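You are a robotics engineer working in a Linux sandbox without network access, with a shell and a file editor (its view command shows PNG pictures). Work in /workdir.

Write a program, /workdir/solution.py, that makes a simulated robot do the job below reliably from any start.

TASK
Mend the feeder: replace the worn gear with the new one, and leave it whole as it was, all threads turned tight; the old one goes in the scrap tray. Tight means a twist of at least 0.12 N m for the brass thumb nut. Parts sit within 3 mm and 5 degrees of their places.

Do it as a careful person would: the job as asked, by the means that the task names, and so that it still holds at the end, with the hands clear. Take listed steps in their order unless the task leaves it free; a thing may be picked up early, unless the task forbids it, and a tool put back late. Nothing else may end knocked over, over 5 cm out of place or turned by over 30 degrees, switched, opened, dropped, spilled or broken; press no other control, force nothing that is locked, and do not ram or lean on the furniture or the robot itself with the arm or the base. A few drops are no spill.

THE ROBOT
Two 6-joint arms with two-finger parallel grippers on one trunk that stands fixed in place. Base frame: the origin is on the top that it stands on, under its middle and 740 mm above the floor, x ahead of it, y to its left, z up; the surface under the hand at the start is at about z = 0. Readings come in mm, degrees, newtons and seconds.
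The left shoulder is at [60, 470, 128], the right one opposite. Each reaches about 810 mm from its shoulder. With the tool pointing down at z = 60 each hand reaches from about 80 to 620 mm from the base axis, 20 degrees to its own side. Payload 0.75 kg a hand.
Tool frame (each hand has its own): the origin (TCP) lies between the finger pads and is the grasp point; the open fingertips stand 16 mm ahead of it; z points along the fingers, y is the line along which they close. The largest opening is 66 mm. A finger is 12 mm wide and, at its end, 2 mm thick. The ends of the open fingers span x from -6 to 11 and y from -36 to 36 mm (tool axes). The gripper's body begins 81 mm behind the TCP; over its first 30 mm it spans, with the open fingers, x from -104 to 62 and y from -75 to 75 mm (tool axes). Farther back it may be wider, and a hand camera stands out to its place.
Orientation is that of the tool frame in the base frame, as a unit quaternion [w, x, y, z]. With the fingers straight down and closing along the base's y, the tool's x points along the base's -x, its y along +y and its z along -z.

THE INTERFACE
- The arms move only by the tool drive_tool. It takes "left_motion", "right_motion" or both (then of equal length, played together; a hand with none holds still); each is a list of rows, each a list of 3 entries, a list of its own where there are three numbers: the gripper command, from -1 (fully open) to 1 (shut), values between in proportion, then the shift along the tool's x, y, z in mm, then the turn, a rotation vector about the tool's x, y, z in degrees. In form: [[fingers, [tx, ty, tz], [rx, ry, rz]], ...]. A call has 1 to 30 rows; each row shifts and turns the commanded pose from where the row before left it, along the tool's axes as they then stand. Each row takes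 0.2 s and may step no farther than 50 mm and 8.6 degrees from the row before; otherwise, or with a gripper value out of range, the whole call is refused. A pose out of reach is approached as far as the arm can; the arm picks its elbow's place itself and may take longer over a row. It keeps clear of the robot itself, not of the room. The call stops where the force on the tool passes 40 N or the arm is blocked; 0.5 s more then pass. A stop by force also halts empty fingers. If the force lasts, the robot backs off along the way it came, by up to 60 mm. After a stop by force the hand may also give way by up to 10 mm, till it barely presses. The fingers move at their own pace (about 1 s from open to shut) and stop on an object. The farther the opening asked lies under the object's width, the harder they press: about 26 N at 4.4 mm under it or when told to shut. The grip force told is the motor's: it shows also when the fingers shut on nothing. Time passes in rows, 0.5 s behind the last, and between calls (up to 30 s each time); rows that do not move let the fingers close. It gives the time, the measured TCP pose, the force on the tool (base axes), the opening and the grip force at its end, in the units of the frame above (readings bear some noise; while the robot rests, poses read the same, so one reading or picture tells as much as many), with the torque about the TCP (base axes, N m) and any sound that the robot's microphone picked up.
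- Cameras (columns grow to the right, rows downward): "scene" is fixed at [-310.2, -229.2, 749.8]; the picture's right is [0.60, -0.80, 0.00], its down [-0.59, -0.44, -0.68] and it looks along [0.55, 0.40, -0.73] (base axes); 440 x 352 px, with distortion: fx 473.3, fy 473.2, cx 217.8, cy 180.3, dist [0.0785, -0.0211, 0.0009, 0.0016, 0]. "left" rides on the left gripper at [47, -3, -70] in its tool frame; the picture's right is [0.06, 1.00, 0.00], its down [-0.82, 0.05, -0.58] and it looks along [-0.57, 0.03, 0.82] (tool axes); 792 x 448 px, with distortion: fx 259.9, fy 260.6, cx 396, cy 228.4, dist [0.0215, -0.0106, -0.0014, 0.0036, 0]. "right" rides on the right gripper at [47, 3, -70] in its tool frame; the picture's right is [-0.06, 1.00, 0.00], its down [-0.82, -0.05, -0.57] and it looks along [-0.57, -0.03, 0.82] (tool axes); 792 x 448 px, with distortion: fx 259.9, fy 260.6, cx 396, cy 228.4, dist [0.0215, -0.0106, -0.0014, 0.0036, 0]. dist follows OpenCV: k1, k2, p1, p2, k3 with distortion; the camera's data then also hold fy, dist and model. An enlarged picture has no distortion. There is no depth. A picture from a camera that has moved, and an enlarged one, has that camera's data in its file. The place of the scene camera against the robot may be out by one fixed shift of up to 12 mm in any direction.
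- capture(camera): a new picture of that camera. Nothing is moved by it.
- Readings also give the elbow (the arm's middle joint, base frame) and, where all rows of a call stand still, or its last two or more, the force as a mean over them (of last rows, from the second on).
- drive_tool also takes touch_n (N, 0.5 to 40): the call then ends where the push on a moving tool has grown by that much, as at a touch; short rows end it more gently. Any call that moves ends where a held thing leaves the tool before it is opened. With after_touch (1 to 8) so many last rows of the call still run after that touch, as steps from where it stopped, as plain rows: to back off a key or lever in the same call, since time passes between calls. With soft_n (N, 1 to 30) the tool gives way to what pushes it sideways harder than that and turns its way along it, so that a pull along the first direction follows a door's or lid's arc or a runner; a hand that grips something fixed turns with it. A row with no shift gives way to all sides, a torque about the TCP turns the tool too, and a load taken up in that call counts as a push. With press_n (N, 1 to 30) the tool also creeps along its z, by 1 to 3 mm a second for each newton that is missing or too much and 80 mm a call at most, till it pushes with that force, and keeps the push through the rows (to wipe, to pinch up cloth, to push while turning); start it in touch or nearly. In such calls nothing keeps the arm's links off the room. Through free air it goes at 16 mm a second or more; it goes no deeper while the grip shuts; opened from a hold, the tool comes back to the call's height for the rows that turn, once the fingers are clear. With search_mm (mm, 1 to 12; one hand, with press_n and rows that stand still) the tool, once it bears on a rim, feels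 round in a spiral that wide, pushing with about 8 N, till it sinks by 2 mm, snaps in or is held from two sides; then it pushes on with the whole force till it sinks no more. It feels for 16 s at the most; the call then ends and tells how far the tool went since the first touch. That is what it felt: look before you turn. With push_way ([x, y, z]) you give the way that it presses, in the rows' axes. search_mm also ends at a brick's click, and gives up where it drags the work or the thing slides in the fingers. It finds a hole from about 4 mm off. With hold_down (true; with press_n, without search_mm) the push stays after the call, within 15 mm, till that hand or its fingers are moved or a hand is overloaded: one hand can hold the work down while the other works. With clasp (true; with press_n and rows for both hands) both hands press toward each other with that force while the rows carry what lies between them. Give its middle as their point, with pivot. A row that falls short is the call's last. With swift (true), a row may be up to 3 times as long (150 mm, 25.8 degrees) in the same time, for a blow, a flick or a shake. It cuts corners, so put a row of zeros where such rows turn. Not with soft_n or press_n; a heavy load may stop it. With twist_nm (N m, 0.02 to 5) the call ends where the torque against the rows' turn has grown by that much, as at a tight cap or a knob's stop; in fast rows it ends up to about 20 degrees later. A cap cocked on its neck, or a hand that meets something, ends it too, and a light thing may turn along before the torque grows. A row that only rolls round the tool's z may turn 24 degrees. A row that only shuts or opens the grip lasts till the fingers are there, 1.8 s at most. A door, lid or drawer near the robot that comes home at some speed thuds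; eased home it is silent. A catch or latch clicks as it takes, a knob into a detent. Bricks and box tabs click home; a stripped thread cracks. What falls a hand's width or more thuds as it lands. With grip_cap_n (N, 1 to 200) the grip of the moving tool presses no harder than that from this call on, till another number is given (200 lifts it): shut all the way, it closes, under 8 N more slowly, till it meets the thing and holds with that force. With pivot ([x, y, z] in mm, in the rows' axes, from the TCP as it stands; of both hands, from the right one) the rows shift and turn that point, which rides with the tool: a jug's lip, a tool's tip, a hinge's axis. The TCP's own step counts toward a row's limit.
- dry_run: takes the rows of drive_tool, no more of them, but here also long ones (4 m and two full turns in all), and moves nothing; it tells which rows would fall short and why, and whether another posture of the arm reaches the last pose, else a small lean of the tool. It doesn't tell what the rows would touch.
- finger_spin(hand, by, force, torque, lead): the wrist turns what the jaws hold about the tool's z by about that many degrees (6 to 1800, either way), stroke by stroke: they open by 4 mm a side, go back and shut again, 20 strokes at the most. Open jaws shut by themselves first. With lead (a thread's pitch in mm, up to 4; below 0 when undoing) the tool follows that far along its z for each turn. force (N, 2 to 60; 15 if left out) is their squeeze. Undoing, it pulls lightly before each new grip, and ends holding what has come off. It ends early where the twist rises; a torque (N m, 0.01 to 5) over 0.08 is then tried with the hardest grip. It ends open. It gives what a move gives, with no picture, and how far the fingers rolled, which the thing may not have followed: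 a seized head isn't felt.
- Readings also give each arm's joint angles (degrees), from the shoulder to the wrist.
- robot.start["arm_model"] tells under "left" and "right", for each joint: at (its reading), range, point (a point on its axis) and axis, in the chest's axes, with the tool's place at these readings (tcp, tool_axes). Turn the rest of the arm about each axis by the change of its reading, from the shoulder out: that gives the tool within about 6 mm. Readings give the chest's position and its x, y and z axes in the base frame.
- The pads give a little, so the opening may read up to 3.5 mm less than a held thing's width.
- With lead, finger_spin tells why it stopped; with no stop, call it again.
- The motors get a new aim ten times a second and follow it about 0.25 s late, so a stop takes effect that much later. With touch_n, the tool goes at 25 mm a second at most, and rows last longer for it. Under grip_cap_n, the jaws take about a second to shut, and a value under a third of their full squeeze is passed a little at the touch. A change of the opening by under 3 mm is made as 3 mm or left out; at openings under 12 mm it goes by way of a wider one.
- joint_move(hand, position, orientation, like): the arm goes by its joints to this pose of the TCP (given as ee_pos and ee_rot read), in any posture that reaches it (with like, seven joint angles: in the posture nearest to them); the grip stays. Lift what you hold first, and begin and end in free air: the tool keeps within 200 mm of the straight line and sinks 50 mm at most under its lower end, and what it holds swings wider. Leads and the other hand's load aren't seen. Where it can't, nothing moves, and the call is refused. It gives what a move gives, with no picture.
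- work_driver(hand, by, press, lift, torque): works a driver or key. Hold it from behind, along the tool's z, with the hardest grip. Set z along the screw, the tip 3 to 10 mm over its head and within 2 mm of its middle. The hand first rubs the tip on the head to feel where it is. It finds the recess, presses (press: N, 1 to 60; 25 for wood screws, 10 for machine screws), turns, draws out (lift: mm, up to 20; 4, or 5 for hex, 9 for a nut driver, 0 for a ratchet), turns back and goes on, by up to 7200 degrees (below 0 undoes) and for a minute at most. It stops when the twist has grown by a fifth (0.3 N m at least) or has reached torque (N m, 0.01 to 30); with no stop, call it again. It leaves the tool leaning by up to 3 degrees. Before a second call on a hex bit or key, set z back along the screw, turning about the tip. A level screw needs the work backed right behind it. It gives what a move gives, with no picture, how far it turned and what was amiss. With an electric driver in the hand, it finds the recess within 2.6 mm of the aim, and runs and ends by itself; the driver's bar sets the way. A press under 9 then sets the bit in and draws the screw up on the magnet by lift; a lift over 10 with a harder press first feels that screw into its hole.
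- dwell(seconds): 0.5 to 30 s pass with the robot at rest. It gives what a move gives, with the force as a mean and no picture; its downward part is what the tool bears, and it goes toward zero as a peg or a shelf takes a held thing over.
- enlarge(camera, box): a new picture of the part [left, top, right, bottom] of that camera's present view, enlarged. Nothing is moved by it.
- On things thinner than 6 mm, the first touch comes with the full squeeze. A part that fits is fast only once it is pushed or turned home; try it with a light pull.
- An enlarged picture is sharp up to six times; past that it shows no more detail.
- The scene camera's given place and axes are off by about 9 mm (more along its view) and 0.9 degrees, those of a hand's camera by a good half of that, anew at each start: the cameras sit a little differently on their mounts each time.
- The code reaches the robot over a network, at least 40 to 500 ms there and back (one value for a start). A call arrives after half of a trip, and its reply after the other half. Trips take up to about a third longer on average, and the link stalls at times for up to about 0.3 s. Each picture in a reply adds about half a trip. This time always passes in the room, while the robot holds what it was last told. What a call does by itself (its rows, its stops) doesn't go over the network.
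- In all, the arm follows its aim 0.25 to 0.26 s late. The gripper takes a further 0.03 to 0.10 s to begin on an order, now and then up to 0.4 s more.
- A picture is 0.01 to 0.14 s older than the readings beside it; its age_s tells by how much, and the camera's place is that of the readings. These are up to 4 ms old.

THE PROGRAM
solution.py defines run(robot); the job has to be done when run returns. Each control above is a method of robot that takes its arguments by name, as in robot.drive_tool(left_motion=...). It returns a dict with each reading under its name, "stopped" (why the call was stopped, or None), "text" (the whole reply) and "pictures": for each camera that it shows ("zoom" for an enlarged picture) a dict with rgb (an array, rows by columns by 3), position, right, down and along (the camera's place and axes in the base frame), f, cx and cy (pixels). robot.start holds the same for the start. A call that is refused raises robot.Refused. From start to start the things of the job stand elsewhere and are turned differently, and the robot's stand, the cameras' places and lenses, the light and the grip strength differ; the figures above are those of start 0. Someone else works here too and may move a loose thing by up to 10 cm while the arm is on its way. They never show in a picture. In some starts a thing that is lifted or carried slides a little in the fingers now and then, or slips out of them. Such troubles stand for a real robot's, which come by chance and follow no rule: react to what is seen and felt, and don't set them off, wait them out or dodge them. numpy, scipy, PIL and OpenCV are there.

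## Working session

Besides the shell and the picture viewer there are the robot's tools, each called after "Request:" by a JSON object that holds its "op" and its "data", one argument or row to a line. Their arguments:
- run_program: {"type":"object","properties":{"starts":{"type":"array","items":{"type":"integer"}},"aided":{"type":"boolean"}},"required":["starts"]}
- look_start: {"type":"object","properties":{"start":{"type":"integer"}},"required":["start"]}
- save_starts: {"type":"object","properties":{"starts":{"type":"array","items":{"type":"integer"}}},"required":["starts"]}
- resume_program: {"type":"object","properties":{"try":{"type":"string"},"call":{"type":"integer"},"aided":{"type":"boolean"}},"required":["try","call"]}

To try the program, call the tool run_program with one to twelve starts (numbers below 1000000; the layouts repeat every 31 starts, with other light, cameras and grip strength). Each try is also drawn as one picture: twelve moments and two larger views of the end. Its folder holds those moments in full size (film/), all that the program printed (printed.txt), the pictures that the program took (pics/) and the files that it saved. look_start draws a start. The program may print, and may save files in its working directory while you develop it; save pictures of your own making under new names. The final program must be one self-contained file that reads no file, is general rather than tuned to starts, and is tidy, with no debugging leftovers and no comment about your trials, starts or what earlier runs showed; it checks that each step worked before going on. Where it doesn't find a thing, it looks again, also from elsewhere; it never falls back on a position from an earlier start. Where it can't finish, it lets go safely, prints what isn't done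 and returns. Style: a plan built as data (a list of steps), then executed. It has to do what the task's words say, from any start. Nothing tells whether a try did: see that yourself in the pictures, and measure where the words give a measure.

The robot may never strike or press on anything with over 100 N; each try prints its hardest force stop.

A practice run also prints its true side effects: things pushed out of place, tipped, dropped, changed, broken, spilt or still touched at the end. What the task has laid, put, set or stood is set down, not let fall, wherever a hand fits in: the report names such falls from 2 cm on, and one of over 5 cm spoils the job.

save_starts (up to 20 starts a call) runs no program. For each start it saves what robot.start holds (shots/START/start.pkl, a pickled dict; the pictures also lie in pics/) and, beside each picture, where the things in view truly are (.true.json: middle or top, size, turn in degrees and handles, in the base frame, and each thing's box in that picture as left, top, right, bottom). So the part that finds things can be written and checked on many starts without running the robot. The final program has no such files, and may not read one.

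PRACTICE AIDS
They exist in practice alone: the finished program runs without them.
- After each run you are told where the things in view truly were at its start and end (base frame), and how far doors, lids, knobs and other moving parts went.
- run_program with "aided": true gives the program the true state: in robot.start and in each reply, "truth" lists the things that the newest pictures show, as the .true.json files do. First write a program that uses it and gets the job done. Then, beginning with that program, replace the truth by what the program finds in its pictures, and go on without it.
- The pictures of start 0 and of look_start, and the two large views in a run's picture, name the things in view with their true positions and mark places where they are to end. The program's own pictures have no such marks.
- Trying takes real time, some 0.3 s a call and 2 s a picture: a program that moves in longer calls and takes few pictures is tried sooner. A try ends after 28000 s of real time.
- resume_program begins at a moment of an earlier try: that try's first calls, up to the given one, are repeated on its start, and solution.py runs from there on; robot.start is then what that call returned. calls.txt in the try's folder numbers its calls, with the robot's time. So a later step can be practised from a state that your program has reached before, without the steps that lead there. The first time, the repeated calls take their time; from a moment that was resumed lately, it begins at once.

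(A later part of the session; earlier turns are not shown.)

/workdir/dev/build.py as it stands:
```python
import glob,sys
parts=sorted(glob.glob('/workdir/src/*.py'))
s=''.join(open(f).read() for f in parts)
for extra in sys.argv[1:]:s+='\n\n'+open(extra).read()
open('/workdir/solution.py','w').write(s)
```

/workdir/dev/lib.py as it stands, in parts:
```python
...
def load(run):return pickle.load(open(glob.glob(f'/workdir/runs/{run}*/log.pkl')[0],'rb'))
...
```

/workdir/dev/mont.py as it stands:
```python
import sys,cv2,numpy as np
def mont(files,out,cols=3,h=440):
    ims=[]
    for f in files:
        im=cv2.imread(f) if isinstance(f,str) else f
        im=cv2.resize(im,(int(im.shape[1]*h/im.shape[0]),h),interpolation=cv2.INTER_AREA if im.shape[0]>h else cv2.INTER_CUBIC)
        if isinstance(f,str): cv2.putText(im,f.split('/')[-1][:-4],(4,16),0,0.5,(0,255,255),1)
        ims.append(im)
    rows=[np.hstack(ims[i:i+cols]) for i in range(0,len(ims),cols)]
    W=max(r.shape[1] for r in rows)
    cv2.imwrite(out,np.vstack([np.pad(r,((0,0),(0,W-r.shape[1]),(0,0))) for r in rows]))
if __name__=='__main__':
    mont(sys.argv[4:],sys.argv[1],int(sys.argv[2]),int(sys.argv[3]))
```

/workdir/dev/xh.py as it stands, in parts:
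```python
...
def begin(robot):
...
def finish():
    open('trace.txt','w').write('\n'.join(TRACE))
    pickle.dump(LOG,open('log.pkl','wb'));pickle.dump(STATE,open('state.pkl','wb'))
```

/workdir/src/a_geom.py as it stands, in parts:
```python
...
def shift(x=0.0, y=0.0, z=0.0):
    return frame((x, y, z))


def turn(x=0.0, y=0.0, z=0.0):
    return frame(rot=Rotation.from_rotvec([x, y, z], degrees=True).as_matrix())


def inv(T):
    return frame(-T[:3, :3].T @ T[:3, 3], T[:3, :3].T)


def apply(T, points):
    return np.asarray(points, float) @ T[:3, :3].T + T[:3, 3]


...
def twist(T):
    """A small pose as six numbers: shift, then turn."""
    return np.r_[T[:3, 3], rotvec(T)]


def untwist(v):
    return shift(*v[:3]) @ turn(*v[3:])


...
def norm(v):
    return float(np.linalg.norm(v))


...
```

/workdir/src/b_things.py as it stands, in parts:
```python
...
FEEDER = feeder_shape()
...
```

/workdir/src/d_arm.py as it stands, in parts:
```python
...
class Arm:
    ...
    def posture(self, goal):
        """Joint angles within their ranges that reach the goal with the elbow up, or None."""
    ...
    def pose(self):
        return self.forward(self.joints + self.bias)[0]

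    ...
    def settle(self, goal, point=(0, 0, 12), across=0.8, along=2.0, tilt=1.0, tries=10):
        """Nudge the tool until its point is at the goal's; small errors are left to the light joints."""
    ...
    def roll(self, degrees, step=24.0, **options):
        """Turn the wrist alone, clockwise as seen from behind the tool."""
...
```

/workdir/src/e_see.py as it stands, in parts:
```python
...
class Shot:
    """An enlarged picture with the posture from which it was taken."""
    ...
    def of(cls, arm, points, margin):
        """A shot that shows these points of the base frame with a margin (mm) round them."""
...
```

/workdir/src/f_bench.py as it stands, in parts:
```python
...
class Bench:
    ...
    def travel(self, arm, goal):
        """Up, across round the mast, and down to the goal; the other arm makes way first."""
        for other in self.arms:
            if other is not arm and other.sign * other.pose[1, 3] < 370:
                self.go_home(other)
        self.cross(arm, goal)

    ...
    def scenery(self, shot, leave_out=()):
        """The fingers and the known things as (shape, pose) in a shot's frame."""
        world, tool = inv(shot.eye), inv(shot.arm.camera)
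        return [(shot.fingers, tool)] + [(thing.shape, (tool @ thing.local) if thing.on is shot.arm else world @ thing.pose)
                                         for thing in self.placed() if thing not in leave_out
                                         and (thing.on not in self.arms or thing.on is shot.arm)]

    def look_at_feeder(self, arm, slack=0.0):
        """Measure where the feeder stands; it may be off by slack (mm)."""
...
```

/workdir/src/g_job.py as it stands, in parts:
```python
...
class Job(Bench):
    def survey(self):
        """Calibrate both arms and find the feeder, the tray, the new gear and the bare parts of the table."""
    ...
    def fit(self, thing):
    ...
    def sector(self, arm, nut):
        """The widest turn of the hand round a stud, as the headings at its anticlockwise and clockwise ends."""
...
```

```bash
cd /workdir; python3 - <<'E'
import re
for l in open('runs/025_start7/printed.txt'):
    l=l.rstrip()
    l=re.sub(r"\('(new gear|er lever|er cover)', \[.*?\], .*?\),? ?","",l).replace("'humb nut', ","n").replace("'t feeder', ","F")
    print(l[:210])
E
```

```text
resume /workdir/runs/024_start7/state.pkl 11 0.10000000000000853
598 == step 11 start_nut ('first nut',) call 1
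607   first nut 25 0.91 [-0.32  1.77  0.37  0.04 -0.07 -3.53] at [169.82 144.83   0.19] #0
610   first nut 6 0.92 [-0.34 -0.13 -0.58  0.27  0.25 -3.31] at [169.54 145.06  -0.39] #1
614   take first nut [ 0.25  0.87 -0.28 -0.54 -0.37 -0.05] 3.20
618   in hand first nut 0.85 [ 0.    0.02 -0.08 -0.19 -0.44 -0.  ] #2
624   feeder 25 0.93 [-0.01  0.01  0.05  0.11 -0.07  0.02] at [145.84 -18.47  -0.29] #3
627   feeder 0 0.92 [ 0.06 -0.2   0.67 -0.03  0.02 -0.09] at [142.78 -17.9    0.68] #4
627   in hand first nut 0.90 [-0.04  0.01 -0.01 -0.03 -0.   -0.  ] #5
634   feeder 0.00 0.94 [ 0.36 -0.08 -0.14 -0.   -0.1   0.03] at [142.6  -17.55  -0.14] #6
634   aim (0, 0) [ 0.16  0.25  0.31 -0.1   0.16 -0.28]
635     lower [137.4   17.62 116.9 ] -0.30
635     lower [137.3   17.61 116.59] 2.10
636     lower [138.1   17.63 114.79] 4.60
637     lower [138.01  17.53 114.79] 5.90
638     lower [138.    17.51 114.68] 5.40
638     lower [138.1   17.51 114.68] 7.60
638   feeder 0.00 0.95 [ 0.11  0.42 -0.01  0.02  0.07  0.02] at [142.23 -18.06  -0.01] #7
638   in hand first nut 0.87 [ 0.14 -0.01  0.05 -0.01  1.89 -0.01] #8
638   landed [-0.03  0.11  5.6   0.59  1.11 -0.08] 7.60 [(F[146.0, -16.0, 46.0], 102.0, 0), (n[139.0, 18.0, 98.0], 3.0, 0)]
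644   feeder 0.00 0.85 [-1.51  1.8  -0.04  0.43  0.19  0.02] at [140.7  -19.42  -0.04] #9
644   started [  0.15   0.18   5.16  -2.47   0.66 149.83] 6.80 -0.03 [(F[146.0, -16.0, 46.0], 102.0, 0), (n[139.0, 18.0, 98.0], 153.0, 0)]
645     pull [  0.19   0.11   5.06  -2.42   0.61 149.81] 2.70
645     pull [  0.18   0.1    5.06  -2.36   0.69 149.81] -2.50
646     pull [  0.27   0.15   5.06  -2.37   0.67 149.81] -4.80
647     pull [  0.27   0.15   5.06  -2.37   0.67 149.81] -3.40
648     pull [  0.25   0.16   5.06  -2.3    0.62 149.83] 0.60
648     pull [  0.33   0.17   5.06  -2.31   0.74 149.82] -5.30
649     pull [  0.42   0.22   5.07  -2.32   0.75 149.81] -7.40
650     pull [  0.57   0.21   5.07  -2.31   0.63 149.73] -5.90
650   feeder 0.00 0.87 [ 0.39 -0.12  0.07  0.04  0.06 -0.11] at [142.81 -17.69   0.07] #10
650   in hand first nut 0.87 [ 0.02 -0.03 -0.14 -0.06 -0.93  0.  ] #11
650   pulled [ -0.1    0.24   5.17  -1.17   0.35 149.86] -5.90 [(F[146.0, -15.0, 46.0], 102.0, 0), (n[139.0, 19.0, 98.0], 152.0, 0)]
654   feeder 0.00 0.88 [ 0.38 -0.26 -0.1  -0.04  0.11 -0.  ] at [143.26 -16.83  -0.11] #12
654   first nut 4 0.88 [-0.06  0.23 -0.28 -0.91 -0.59  5.5 ] at [138.22  18.46  91.2 ] #13
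654   nut at [-0.06  0.23  5.22] [(F[146.0, -15.0, 46.0], 102.0, 0), (n[139.0, 19.0, 98.0], 152.0, 0)]
656 == step 12 screw_down ('first nut',) call 59
664   feeder 25 0.97 [-0.01  0.02 -0.07  0.15 -0.09 -0.04] at [144.96 -13.65  -0.49] #14
667   feeder 0 0.84 [-0.73  0.24  1.23  0.06  0.17 -0.05] at [142.01 -17.36   1.26] #15
669   feeder 0.00 0.94 [ 0.55  0.07 -0.76  0.03 -0.2  -0.05] at [142.03 -16.08  -0.76] #16
670   grip [ 0.43 -0.29  0.37 -0.07  0.03  0.31] 23.40 91.22
672   stroke 209.49 -0.03 7.30 91.22 [(F[146.0, -15.0, 46.0], 102.0, 0), (n[139.0, 19.0, 97.0], -57.0, 0)]
676   feeder 0.00 0.95 [-0.32  0.4  -0.13  0.03  0.06 -0.06] at [141.96 -17.43  -0.13] #17
678   grip [-0.25 -0.65  1.12 -0.17  0.05 -0.34] 23.40 90.64
681   stroke 209.45 -0.03 0.60 90.64 [(F[146.0, -15.0, 46.0], 102.0, 0), (n[139.0, 19.0, 97.0], 93.0, 0)]
685   feeder 0.00 0.92 [ 0.53 -0.07  0.17 -0.09 -0.   -0.36] at [142.06 -16.55   0.17] #18
686   grip [ 0.19  0.64  1.23 -0.3   0.07  0.71] 23.00 90.06
690   stroke 209.44 -0.06 2.00 90.06 [(F[146.0, -15.0, 46.0], 102.0, 0), (n[139.0, 19.0, 96.0], -116.0, 0)]
693   feeder 0.00 0.93 [ 0.09  0.06  0.14  0.1  -0.01  0.06] at [141.51 -16.52   0.14] #19
696   grip [-0.4   0.21  1.08 -0.45 -0.07 -0.33] 23.40 89.47
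699   stroke 209.52 0.03 1.90 89.47 [(F[145.0, -14.0, 46.0], 100.0, 0), (n[138.0, 21.0, 96.0], 35.0, 0)]
702   feeder 0.00 0.95 [ 1.32  0.93 -0.22  0.04 -0.02 -1.33] at [140.95 -15.34  -0.22] #20
708   grip [ 0.17 -0.03  0.16  0.04  0.06 -0.12] 23.40 88.89
711   stroke 209.72 0.01 0.40 88.89 [(F[144.0, -11.0, 46.0], 100.0, 0), (n[138.0, 23.0, 95.0], -174.0, 0)]
715   feeder 0.00 0.91 [ 2.11  0.22  0.32 -0.06  0.1  -0.42] at [140.74 -13.31   0.32] #21
717   grip [ 0.58  0.16 -0.45 -0.41 -0.05  0.13] 23.00 88.31
720   stroke 209.45 -0.02 -0.90 88.31 [(F[145.0, -10.0, 46.0], 99.0, 0), (n[139.0, 25.0, 94.0], -23.0, 0)]
723   feeder 0.00 0.93 [ 2.13 -0.4  -0.33  0.06 -0.07 -1.16] at [140.56 -10.67  -0.33] #22
726   grip [-0.45 -0.18  0.04 -0.03  0.2  -0.1 ] 23.40 87.73
732   stroke 209.57 -0.06 -0.50 87.73 [(F[145.0, -6.0, 46.0], 98.0, 0), (n[140.0, 28.0, 94.0], 128.0, 0)]
736   feeder 0.00 0.95 [ 3.28 -0.72  0.31 -0.1  -0.02 -1.19] at [141.38  -7.66   0.31] #23
739   grip [-0.28 -0.02 -0.03 -0.46 -0.07 -0.28] 23.40 87.15
747   stroke 209.78 -0.05 0.10 87.15 [(F[144.0, -4.0, 46.0], 97.0, 0), (n[140.0, 31.0, 93.0], -82.0, 0)]
751   feeder 0.00 0.96 [ 2.19  0.69 -0.16  0.1   0.03 -0.99] at [140.09  -5.68  -0.15] #24
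755   grip [-0.57  0.6  -0.64  0.38  0.2  -0.16] 23.00 86.56
759     TEXT stopped in row 16 (left hand): the torque grew by the amount asked; the commanded pose is now the measured one
759     STOPPED stopped in row 16 (left hand): the torque grew by the amount asked; the commanded pose is now the measured one [139.09  29.14 111.96]
759   stroke 115.32 0.16 2.20 86.56 [(F[144.0, -4.0, 46.0], 97.0, 0), (n[140.0, 31.0, 93.0], 163.0, 0)]
760     tight 115.14 -2.18 -0.12
761     tight 116.26 -3.07 -0.25
762     tight 117.96 -3.36 -0.32
762     tight 120.25 -3.07 -0.27
763     tight 121.76 -3.56 -0.31
764     tight 123.70 -3.62 -0.37
764 [(F[144.0, -4.0, 46.0], 97.0, 0), (n[140.0, 31.0, 93.0], 158.0, 0)]
768   feeder 0.00 0.95 [ 0.59 -0.68 -0.28 -0.12 -0.04  0.14] at [141.25  -4.88  -0.28] #25
768   first nut 4 0.91 [ 0.27  0.02 -0.57  0.24  0.22  1.01] at [139.24  30.18  85.67] #26
768   nut at [ 0.27  0.02 -0.33] [(F[144.0, -4.0, 46.0], 97.0, 0), (n[140.0, 31.0, 93.0], 158.0, 0)]
770 == step 13 start_nut ('second nut',) call 147
778   second nut 25 0.88 [ 0.34 -0.54  0.17 -0.13 -0.    2.94] at [ 192.81 -156.28    0.73] #27
781   second nut 6 0.90 [ 0.2   0.1  -0.12 -0.09  0.07  2.93] at [ 192.83 -156.06    0.62] #28
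784   take second nut [ 0.02  0.32  1.09 -0.2  -0.32 -0.4 ] 4.70
788   in hand second nut 0.84 [-0.11 -0.02 -0.24 -0.03  1.23  0.  ] #29
794   feeder 25 0.98 [-0.02  0.16  0.21  0.57 -0.04  0.07] at [139.59  -1.2    0.  ] #30
797   feeder 0 0.94 [-0.54 -0.27  0.16  0.11  0.28  0.15] at [141.62  -2.8    0.19] #31
797   in hand second nut 0.82 [-0.04  0.03  0.03  0.04 -0.65 -0.  ] #32
799   feeder 0.00 0.88 [-0.03 -0.25  0.01 -0.07  0.04 -0.06] at [142.37  -1.1    0.01] #33
799   aim (0, 0) [-0.25  0.05 -0.99 -0.12  0.03 -0.15]
800     lower [148.06 -34.6  116.2 ] 3.70
801     lower [147.65 -35.19 113.05] 2.90
802     lower [147.75 -35.18 113.05] 3.70
803     lower [147.76 -35.17 113.05] 6.40
804     lower [147.76 -35.18 113.05] 10.90
804   feeder 0.00 0.94 [-0.17  0.25  0.04 -0.    0.05  0.18] at [141.77  -1.03   0.03] #34
804   in hand second nut 0.85 [-0.15  0.04  0.08  0.03  0.99  0.  ] #35
804   landed [ 0.34  0.2   5.51  0.18  0.48 -0.  ] 10.90 [(F[144.0, -4.0, 46.0], 97.0, 0), (n[148.0, -39.0, 98.0], 86.0, 0), (n[140.0, 31.0, 93.0], 158.0, 0)]
810   feeder 0.00 0.87 [ 0.01 -1.22  0.31 -0.12 -0.22 -0.05] at [142.91  -0.5    0.31] #36
810   started [ 0.13 -0.08  3.72 -1.45 -0.16 60.5 ] 6.00 -0.02 [(F[144.0, -4.0, 46.0], 97.0, 0), (n[148.0, -39.0, 98.0], 147.0, 0), (n[140.0, 31.0, 93.0], 158.0, 0)]
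811     pull [ 0.19 -0.16  3.63 -1.46 -0.17 60.27] 1.60
812     pull [ 0.18 -0.16  3.73 -1.46 -0.16 60.27] -5.20
813     pull [ 0.13 -0.15  3.62 -1.39 -0.06 60.29] 0.80
814     pull [ 0.14 -0.15  3.61 -1.37 -0.04 60.25] -3.10
814     pull [ 0.14 -0.15  3.61 -1.37 -0.04 60.25] -8.50
815     pull [ 0.22 -0.18  3.61 -1.34  0.08 60.25] -2.50
816     pull [ 0.22 -0.2   3.63 -1.38  0.11 60.24] -9.00
817     pull [ 0.31 -0.15  3.63 -1.38  0.12 60.24] -9.50
817   feeder 0.00 0.91 [-0.01  0.22 -0.25  0.02 -0.08 -0.08] at [142.24  -1.75  -0.24] #37
817   in hand second nut 0.86 [ 0.06 -0.05 -0.84 -0.46 -0.55  0.01] #38
817   pulled [ 0.03 -0.03  4.77 -0.63 -0.21 60.32] -9.50 [(F[144.0, -4.0, 46.0], 97.0, 0), (n[148.0, -39.0, 98.0], 147.0, 0), (n[140.0, 31.0, 93.0], 158.0, 0)]
821   feeder 0.00 0.96 [-0.44  0.26 -0.25 -0.1   0.11 -0.02] at [142.19  -2.7   -0.24] #39
821   second nut 4 0.92 [ 0.02 -0.22 -0.94  0.01 -0.15  5.03] at [147.4  -36.8   90.56] #40
821   nut at [ 0.02 -0.22  4.56] [(F[144.0, -4.0, 46.0], 97.0, 0), (n[148.0, -39.0, 98.0], 147.0, 0), (n[140.0, 31.0, 93.0], 158.0, 0)]
823 == step 14 screw_down ('second nut',) call 196
834   feeder 25 0.96 [ 0.06  0.14  0.58  0.66 -0.13 -0.03] at [140.76  -2.07   0.03] #41
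837   feeder 0 0.84 [-0.23  0.13  0.29  0.03 -0.22 -0.2 ] at [141.69  -2.15   0.3 ] #42
840   feeder 0.00 0.92 [ 0.56 -0.07  0.1  -0.14  0.24  0.17] at [142.07  -2.77   0.11] #43
841   grip [ 0.7   0.12  0.83 -0.28 -0.42  0.1 ] 23.40 90.56
845   stroke 299.76 0.02 5.90 90.56 [(F[144.0, -4.0, 46.0], 97.0, 0), (n[148.0, -39.0, 97.0], -153.0, 0), (n[140.0, 31.0, 93.0], 158.0, 0)]
849   feeder 0.00 0.91 [-0.12  0.16 -0.46  0.01  0.01 -0.  ] at [141.08  -1.83  -0.47] #44
851   grip [-0.84  0.22 -0.49  0.16 -0.18  0.26] 23.00 89.72
855   stroke 299.21 -0.02 0.00 89.72 [(F[144.0, -4.0, 46.0], 97.0, 0), (n[148.0, -39.0, 96.0], -92.0, 0), (n[140.0, 31.0, 93.0], 158.0, 0)]
859   feeder 0.00 0.92 [-0.28  0.05  0.16  0.04  0.08  0.03] at [141.07  -1.99   0.16] #45
861   grip [-0.41 -0.38 -0.89  0.26  0.08  0.74] 23.40 88.89
865   stroke 299.35 0.01 -0.30 88.89 [(F[144.0, -4.0, 46.0], 97.0, 0), (n[148.0, -39.0, 95.0], -31.0, 0), (n[140.0, 31.0, 93.0], 158.0, 0)]
869   feeder 0.00 0.92 [-0.08 -0.16 -0.19 -0.07  0.03 -0.04] at [141.4   -1.59  -0.19] #46
871   grip [ 0.65  0.26 -0.93  0.51 -0.17 -0.27] 23.00 88.06
875   stroke 299.43 -0.02 5.30 88.06 [(F[144.0, -7.0, 46.0], 95.0, 0), (n[147.0, -41.0, 94.0], 30.0, 0), (n[141.0, 28.0, 93.0], 156.0, 0)]
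879   feeder 0.00 0.90 [-2.39  0.56  0.16  0.11  0.02 -1.54] at [140.88  -3.91   0.15] #47
884   grip [-0.08  0.78 -0.09  0.38 -0.07  0.15] 23.00 87.23
895   stroke 299.09 -0.05 0.00 87.23 [(F[144.0, -9.0, 46.0], 94.0, 0), (n[147.0, -44.0, 94.0], 92.0, 0), (n[142.0, 26.0, 93.0], 155.0, 0)]
899   feeder 0.00 0.90 [-2.27  0.15  0.04 -0.03 -0.02 -0.99] at [141.55  -5.96   0.04] #48
902   grip [ 0.22 -0.39 -1.23  0.25  0.02 -0.03] 23.40 86.40
912     TEXT stopped in row 9 (right hand): the torque grew by the amount asked; the commanded pose is now the measured one
912     STOPPED stopped in row 9 (right hand): the torque grew by the amount asked; the commanded pose is now the measured one [144.56 -42.05 112.31]
912   stroke 213.05 0.17 0.50 86.40 [(F[143.0, -11.0, 46.0], 92.0, 0), (n[145.0, -46.0, 93.0], -113.0, 0), (n[142.0, 24.0, 93.0], 153.0, 0)]
913     tight 212.94 2.11 -0.13
914     tight 214.33 2.72 -0.24
914     tight 216.10 2.95 -0.27
915     tight 218.10 2.95 -0.30
916     tight 220.15 2.89 -0.23
917     tight 222.24 2.80 -0.22
918     tight 224.43 2.61 -0.23
918     tight 226.37 2.67 -0.16
919     tight 228.29 2.76 -0.22
920     tight 230.43 2.62 -0.21
921     tight 231.97 3.07 -0.28
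922     tight 233.85 3.19 -0.29
922     tight 235.72 3.33 -0.32
923     tight 238.12 2.92 -0.24
923 [(F[143.0, -11.0, 46.0], 92.0, 0), (n[145.0, -46.0, 93.0], -119.0, 0), (n[142.0, 24.0, 93.0], 153.0, 0)]
928   feeder 0.00 0.93 [-1.22  1.34 -0.16  0.18 -0.1  -1.77] at [140.27  -7.42  -0.16] #49
928   second nut 4 0.89 [-0.33  0.27  0.06 -0.68  0.23 -1.77] at [144.01 -43.13  86.07] #50
928   nut at [-0.33  0.27  0.06] [(F[143.0, -11.0, 46.0], 92.0, 0), (n[145.0, -46.0, 93.0], -119.0, 0), (n[142.0, 24.0, 93.0], 153.0, 0)]
930 == step 15 withdraw () call 271
```

View /workdir/runs/025_start7/film.png

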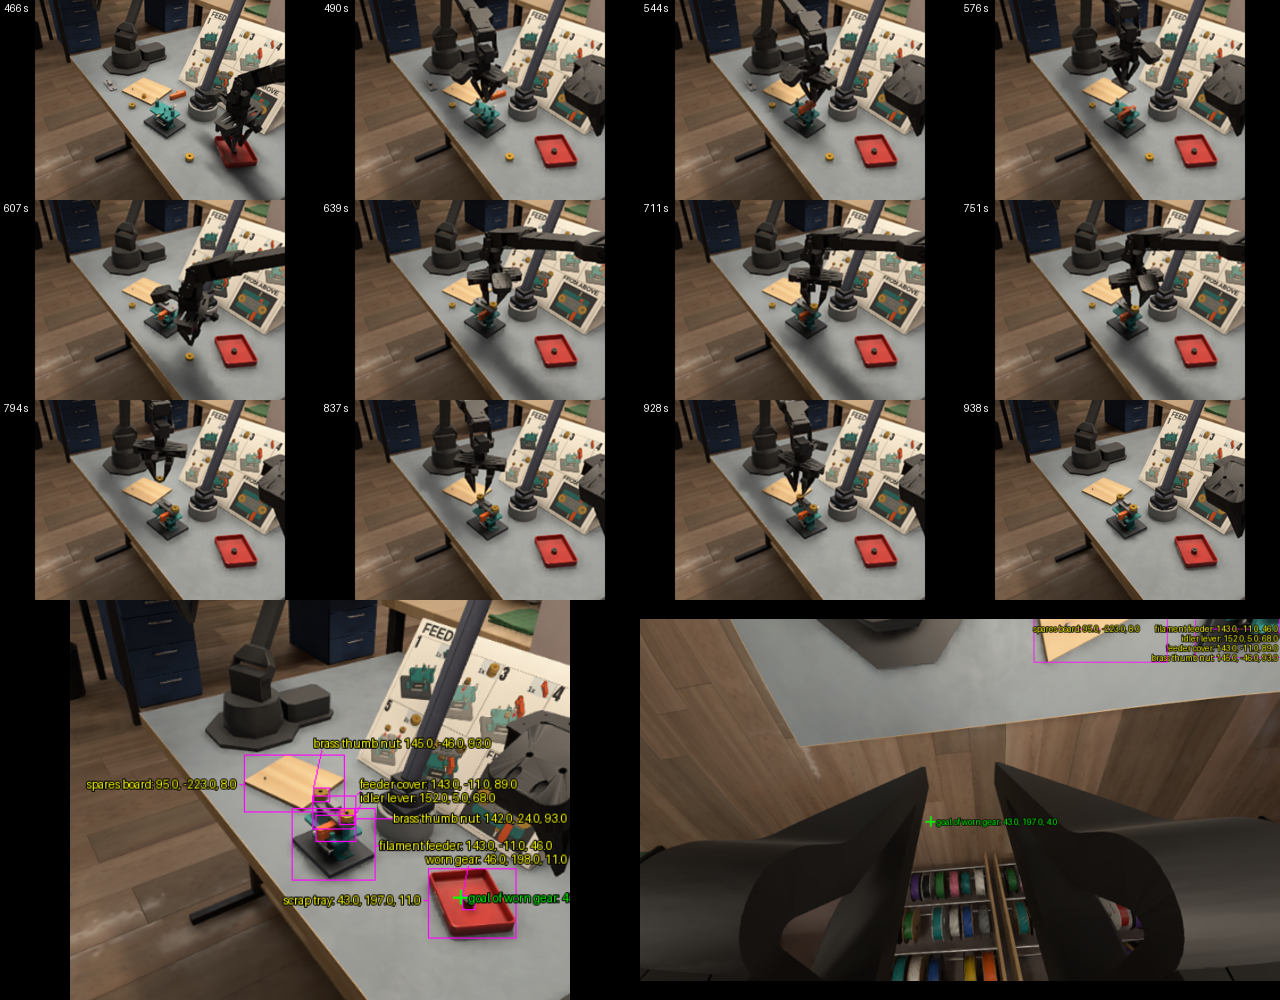

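```bash
cd /workdir
cat > dev/x8.py <<'E'
def run(robot):
  spy,job,first=begin(robot)
  out=[]
  try:
    if not first:job.survey()
    for arm in job.arms:
        nut=min((job.things['first nut'],job.things['second nut']),key=lambda n:norm((job.feeder.pose@n.seat)[:2,3]-arm.shoulder[:2]))
        a,b=job.sector(arm,nut)
        goal=shift(*(job.feeder.pose@nut.seat)[:2,3],0)@shift(z=105)@turn(z=a)@nut.grip
        if arm.posture(goal) is None:continue
        job.travel(arm,goal);job.look_at_feeder(arm,25);arm.settle(goal);job.look_at_feeder(arm)
        rec=[]
        for way in (0,1,1,1,1,-2,-2):
            if way:arm.roll(way*(a-b)/4)
            shot=Shot.of(arm,apply(job.feeder.pose,FEEDER.corners),3)
            seen,share,C=shot.view.fit(FEEDER,inv(arm.eye)@job.feeder.pose,[5,5,3,1.5,1.5,3],job.scenery(shot,[job.feeder]),(16,12,8,5,3,2.5),about=shift(z=60))
            rec.append((arm.pose,seen,share))
        out.append((arm.side,arm.camera,rec,nut.seat))
    pickle.dump(out,open('roll.pkl','wb'))
  except Exception:
    print(traceback.format_exc()[-700:])
  finally:finish()
E
cat > dev/an23.py <<'E'
from lib import *
from scipy.optimize import least_squares
for run in sys.argv[1:]:
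  for side,cam,rec,seat in pickle.load(open(glob.glob(f'/workdir/runs/{run}*/roll.pkl')[0],'rb')):
    def pts(d):return np.array([twist(inv(rec[0][0]@untwist(d)@cam@rec[0][1]@seat)@P@untwist(d)@cam@s@seat) for P,s,_ in rec])
    print(run,side,'shares',np.array([r[2] for r in rec]));print(pts(np.zeros(6)))
    def res(x):
        p=pts(np.r_[x[:2],0,x[2:],0]);p=p-p.mean(0);return (p*[1,1,1,1,1,1]).ravel()
    x=least_squares(res,np.zeros(4)).x;print(' delta',x,'rms',res(x).reshape(-1,6).std(0))
E
python3 dev/build.py dev/xh.py dev/x8.py
```

```text
(no output)
```

Request:
{"op": "run_program", "data": {
  "starts": [7,1],
  "aided": true
}}

```text
start 7: the program ran to its end; ended at 160 s after 94 calls; force stops 0; side effects: none; picture: runs/026_start7/film.png
truly, at the start (base frame, mm): filament feeder middle [144.0, -11.0, 46.0], turned 106.0 degrees; new gear middle [132.0, -181.0, 16.0], turned 99.0 degrees; idler lever middle [149.0, 5.0, 68.0], turned 106.0 degrees; feeder cover middle [144.0, -11.0, 89.0], turned 106.0 degrees; brass thumb nut middle [154.0, -45.0, 93.0], turned 106.0 degrees; worn gear middle [144.0, -11.0, 65.0], turned 106.0 degrees; scrap tray top [43.0, 197.0, 4.0], turned 65.0 degrees; scrap tray middle [43.0, 197.0, 11.0], turned 65.0 degrees; spares board middle [95.0, -223.0, 8.0], turned 110.0 degrees
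truly, at the end (base frame, mm): filament feeder middle [144.0, -11.0, 46.0], turned 106.0 degrees; new gear middle [132.0, -181.0, 16.0], turned 99.0 degrees; idler lever middle [149.0, 5.0, 68.0], turned 106.0 degrees; feeder cover middle [144.0, -11.0, 89.0], turned 106.0 degrees; brass thumb nut middle [154.0, -45.0, 93.0], turned 106.0 degrees; brass thumb nut middle [135.0, 22.0, 93.0], turned 106.0 degrees; worn gear middle [144.0, -11.0, 65.0], turned 106.0 degrees; scrap tray top [43.0, 197.0, 4.0], turned 65.0 degrees; spares board middle [95.0, -223.0, 8.0], turned 110.0 degrees; scrap tray middle [43.0, 197.0, 11.0], turned 65.0 degrees; feeder leaflet middle [-170.0, -26.0, 133.0], turned 94.0 degrees
11 calib 0.98 [-1.33 -0.37  2.16 -0.17  0.12 -0.52]
18 friction [0.1  0.57 0.41 0.27 0.17 0.14]
23 calib 0.99 [-0.81 -0.04  2.6   0.29 -0.08  0.26]
30 friction [0.16 0.6  0.41 0.11 0.22 0.24]
35   overview #0
38   overview #1
40   overview #2
45   overview #3
47   overview #4
50   overview #5
50   sighting feeder 0.96 [149.07  -5.5   -1.7 ] 101.82
61   feeder 30 0.98 [ 0.01 -0.01  0.1  -0.03 -0.03 -0.02] at [156.29 -17.22  -3.19] #6
70   feeder 25 0.97 [ 0.   -0.01 -0.03 -0.07 -0.08 -0.  ] at [152.46  -9.78   1.45] #7
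79   feeder 25 0.97 [ 0.01 -0.01  0.08 -0.02 -0.04 -0.02] at [141.06  -7.63   0.56] #8
79   sighting scrap tray 1.00 [ 40.25 195.09  -0.25] 61.28
79   sighting scrap tray 0.66 [ 46.72 218.64  -2.84] 151.17
88   scrap tray 30 1.00 [ 1.79 -2.23  0.49  0.18 -0.06 -0.15] at [ 43.07 195.59   0.49] #9
88   sighting new gear 1.00 [ 127.17 -178.62    6.65] -0.62
88   sighting new gear 0.93 [107.15  34.24   1.  ] -0.05
88   sighting new gear 0.85 [129.8   67.39   0.06] 0.43
88   sighting new gear 0.57 [-14.31 169.14   0.87] -0.07
88   sighting new gear 0.53 [ 51.92 133.02  -0.49] -0.08
88   sighting new gear 0.50 [ 106.88 -140.32   -1.37] -0.40
102   new gear 30 1.00 [ 4.67  1.75  5.31  0.13 -0.04 -0.77] at [ 131.86 -176.92    9.31] #10
112   feeder 25 0.96 [-0.04  0.02  0.01  0.06  0.02 -0.03] at [140.2  -13.     0.51] #11
119   feeder 0.00 0.96 [ 0.14  0.39 -0.06 -0.    0.02  0.01] at [140.41 -13.4   -0.06] #12
141   feeder 25 0.98 [ 0.04  0.01  0.1   0.13 -0.08 -0.11] at [140.53  -8.79   0.1 ] #13
148   feeder 0.00 0.97 [-0.29 -0.01 -0.41 -0.13 -0.03 -0.02] at [142.27  -9.04  -0.4 ] #14

start 1: the program ran to its end; ended at 177 s after 91 calls; force stops 0; side effects: none; picture: runs/026_start1/film.png
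truly, at the start (base frame, mm): filament feeder middle [132.0, -17.0, 46.0], turned -110.0 degrees; new gear middle [99.0, 177.0, 16.0], turned -93.0 degrees; idler lever middle [118.0, -28.0, 68.0], turned -110.0 degrees; feeder cover middle [132.0, -17.0, 89.0], turned -110.0 degrees; brass thumb nut middle [144.0, 16.0, 93.0], turned -110.0 degrees; brass thumb nut middle [119.0, -50.0, 93.0], turned -110.0 degrees; worn gear middle [132.0, -17.0, 65.0], turned -110.0 degrees; scrap tray top [40.0, -172.0, 4.0], turned -102.0 degrees; feeder leaflet middle [322.0, 67.0, 133.0], turned -89.0 degrees; scrap tray middle [40.0, -172.0, 11.0], turned -102.0 degrees; spares board middle [82.0, 224.0, 8.0], turned -64.0 degrees
truly, at the end (base frame, mm): filament feeder middle [132.0, -17.0, 46.0], turned -110.0 degrees; new gear middle [99.0, 177.0, 16.0], turned -93.0 degrees; idler lever middle [118.0, -28.0, 68.0], turned -110.0 degrees; feeder cover middle [132.0, -17.0, 89.0], turned -110.0 degrees; brass thumb nut middle [144.0, 16.0, 93.0], turned -110.0 degrees; brass thumb nut middle [119.0, -50.0, 93.0], turned -110.0 degrees; worn gear middle [132.0, -17.0, 65.0], turned -110.0 degrees; scrap tray top [40.0, -172.0, 4.0], turned -102.0 degrees; scrap tray middle [40.0, -172.0, 11.0], turned -102.0 degrees; feeder leaflet middle [322.0, 67.0, 133.0], turned -89.0 degrees; spares board middle [82.0, 224.0, 8.0], turned -64.0 degrees
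10 calib 0.67 [-12.17  -1.34  12.92   0.21   0.05  -0.05]
14 calib 0.65 [-12.18  -1.35  12.91   0.22   0.03  -0.06]
18 calib 0.79 [-8.67 -4.49  6.94  0.26  0.07  0.31]
26 friction [0.08 0.58 0.32 0.16 0.17 0.15]
32 calib 1.00 [ 2.37 -1.84  0.47 -0.15  0.16  0.49]
40 friction [0.12 0.49 0.3  0.17 0.12 0.07]
45   overview #0
47   overview #1
50   overview #2
56   overview #3
58   overview #4
61   overview #5
61   sighting feeder 0.72 [132.29 -31.88  -6.44] -114.73
86   feeder 30 0.96 [ 0.01 -0.01 -0.01 -0.02 -0.1   0.01] at [122.57 -17.1   -0.45] #6
96   feeder 25 0.98 [-0.01  0.02 -0.05  0.06 -0.11 -0.05] at [139.02 -12.15  -0.49] #7
104   feeder 25 0.97 [ 0.01  0.01 -0.02  0.06 -0.09  0.  ] at [137.59 -22.39   0.83] #8
104   sighting scrap tray 1.00 [  50.38 -176.94   -0.67] 72.61
109   scrap tray 30 1.00 [-0.32  5.34 -0.91 -0.13  0.25  0.07] at [  45.19 -175.65   -0.91] #9
109   sighting new gear 1.00 [103.05 184.04   3.54] -0.30
109   sighting new gear 0.62 [308.13 182.15  -0.49] 0.05
109   sighting new gear 0.57 [203.75   3.17  -5.9 ] -0.06
109   sighting new gear 0.56 [293.21 228.7    0.38] 0.02
109   sighting new gear 0.53 [288.75 -22.14  -1.24] 0.08
109   sighting new gear 0.48 [268.21 194.49  -0.45] 0.08
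109   sighting new gear 0.48 [  29.76 -119.14    3.34] -0.45
109   sighting new gear 0.46 [374.09 -66.81   3.4 ] 0.00
109   sighting new gear 0.45 [267.18 -76.19  -4.36] 0.03
123   new gear 30 1.00 [-4.27 -8.57  5.25 -0.08 -0.24 -0.34] at [ 98.74 175.49   9.25] #10
131   feeder 25 0.98 [-0.11 -0.02 -0.01 -0.06  0.   -0.05] at [129.53 -19.09   0.8 ] #11
137   feeder 0.00 0.91 [-0.04  0.   -0.23  0.01 -0.47 -0.05] at [135.54 -19.81  -0.16] #12
160   feeder 25 0.96 [-0.01 -0.04  0.27 -0.15 -0.01  0.04] at [140.68 -21.68   0.57] #13
165   feeder 0.00 0.95 [ 0.3  -0.16 -0.27  0.04 -0.04 -0.07] at [141.84 -23.53  -0.25] #14
```

```bash
cd /workdir/dev; python3 an23.py 026_start7 026_start1; grep calib ../runs/020_start1/printed.txt
```

```text
026_start7 left shares [0.96 0.91 0.98 0.92 0.91 0.98 0.96]
[[ 0.   -0.    0.   -0.   -0.    0.  ]
 [-0.82 -0.54  0.1  -0.08  0.1   0.14]
 [-1.6  -0.15 -0.01 -0.16  0.2   0.04]
 [-1.88  0.37  0.14  0.01 -0.17  0.08]
 [-1.26  0.75 -0.51  0.32  0.44  0.16]
 [-1.58 -0.32 -0.29 -0.18  0.2   0.01]
 [-0.08 -0.36  0.18 -0.14  0.05 -0.07]]
 delta [ 0.77 -0.    0.02  0.12] rms [0.1  0.15 0.24 0.1  0.18 0.08]
026_start7 right shares [0.97 0.97 0.96 1.   0.96 0.95 0.96]
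[[ 0.    0.   -0.    0.   -0.   -0.  ]
 [ 1.21 -0.11  0.33 -0.03 -0.21  0.18]
 [ 1.07 -0.56  0.22 -0.49 -0.11  0.12]
 [ 0.28 -1.17  0.46 -0.22  0.11  0.14]
 [-0.28 -0.36  0.25 -0.12  0.    0.05]
 [ 1.26 -0.77  0.33 -0.53 -0.15  0.04]
 [ 0.49  0.32  0.3  -0.04 -0.02  0.03]]
 delta [ 0.58 -0.04 -0.11  0.17] rms [0.16 0.15 0.12 0.1  0.06 0.06]
026_start1 left shares [0.91 0.96 0.91 0.94 0.96 0.92 0.88]
[[ 0.   -0.   -0.   -0.   -0.   -0.  ]
 [ 0.82  0.6   0.35  0.53  1.03  0.17]
 [ 1.78  0.42  0.21  1.21  0.75  0.23]
 [ 1.57 -0.23  0.12  0.72  0.05  0.1 ]
 [ 0.73 -0.64  0.42  0.11  0.26  0.33]
 [ 1.53  0.26  0.23  1.16  0.62 -0.06]
 [-0.36 -0.07  0.91  0.02  0.58  0.15]]
 delta [0.77 0.33 0.55 0.06] rms [0.22 0.16 0.25 0.11 0.22 0.12]
026_start1 right shares [0.96 0.91 0.91 0.87 0.88 0.89 0.95]
[[ 0.   -0.   -0.    0.   -0.    0.  ]
 [-0.8   0.99 -0.03  0.15 -0.21  0.05]
 [-0.25  1.24 -0.28  0.44 -0.07  0.23]
 [ 0.22  1.36  0.14  0.38 -0.16  0.08]
 [ 0.9   1.02  0.11  0.19 -0.38 -0.04]
 [-0.08  0.89 -0.09  0.39 -0.04 -0.08]
 [ 0.09 -0.01  0.19 -0.03 -0.    0.04]]
 delta [ 0.56  0.08 -0.07  0.19] rms [0.18 0.19 0.15 0.06 0.09 0.09]
11 calib 0.67 [-12.17  -1.35  12.91   0.21   0.04  -0.06]
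15 calib 0.65 [-12.18  -1.36  12.9    0.21   0.04  -0.09]
19 calib 0.51 [-6.52 -3.2   1.81  0.26  0.03 -0.05]
30 calib 1.00 [-8.7  -4.48  6.9   0.36 -0.01  0.4 ]
48 calib 1.00 [ 2.38 -1.84  0.47 -0.16  0.17  0.48]
```

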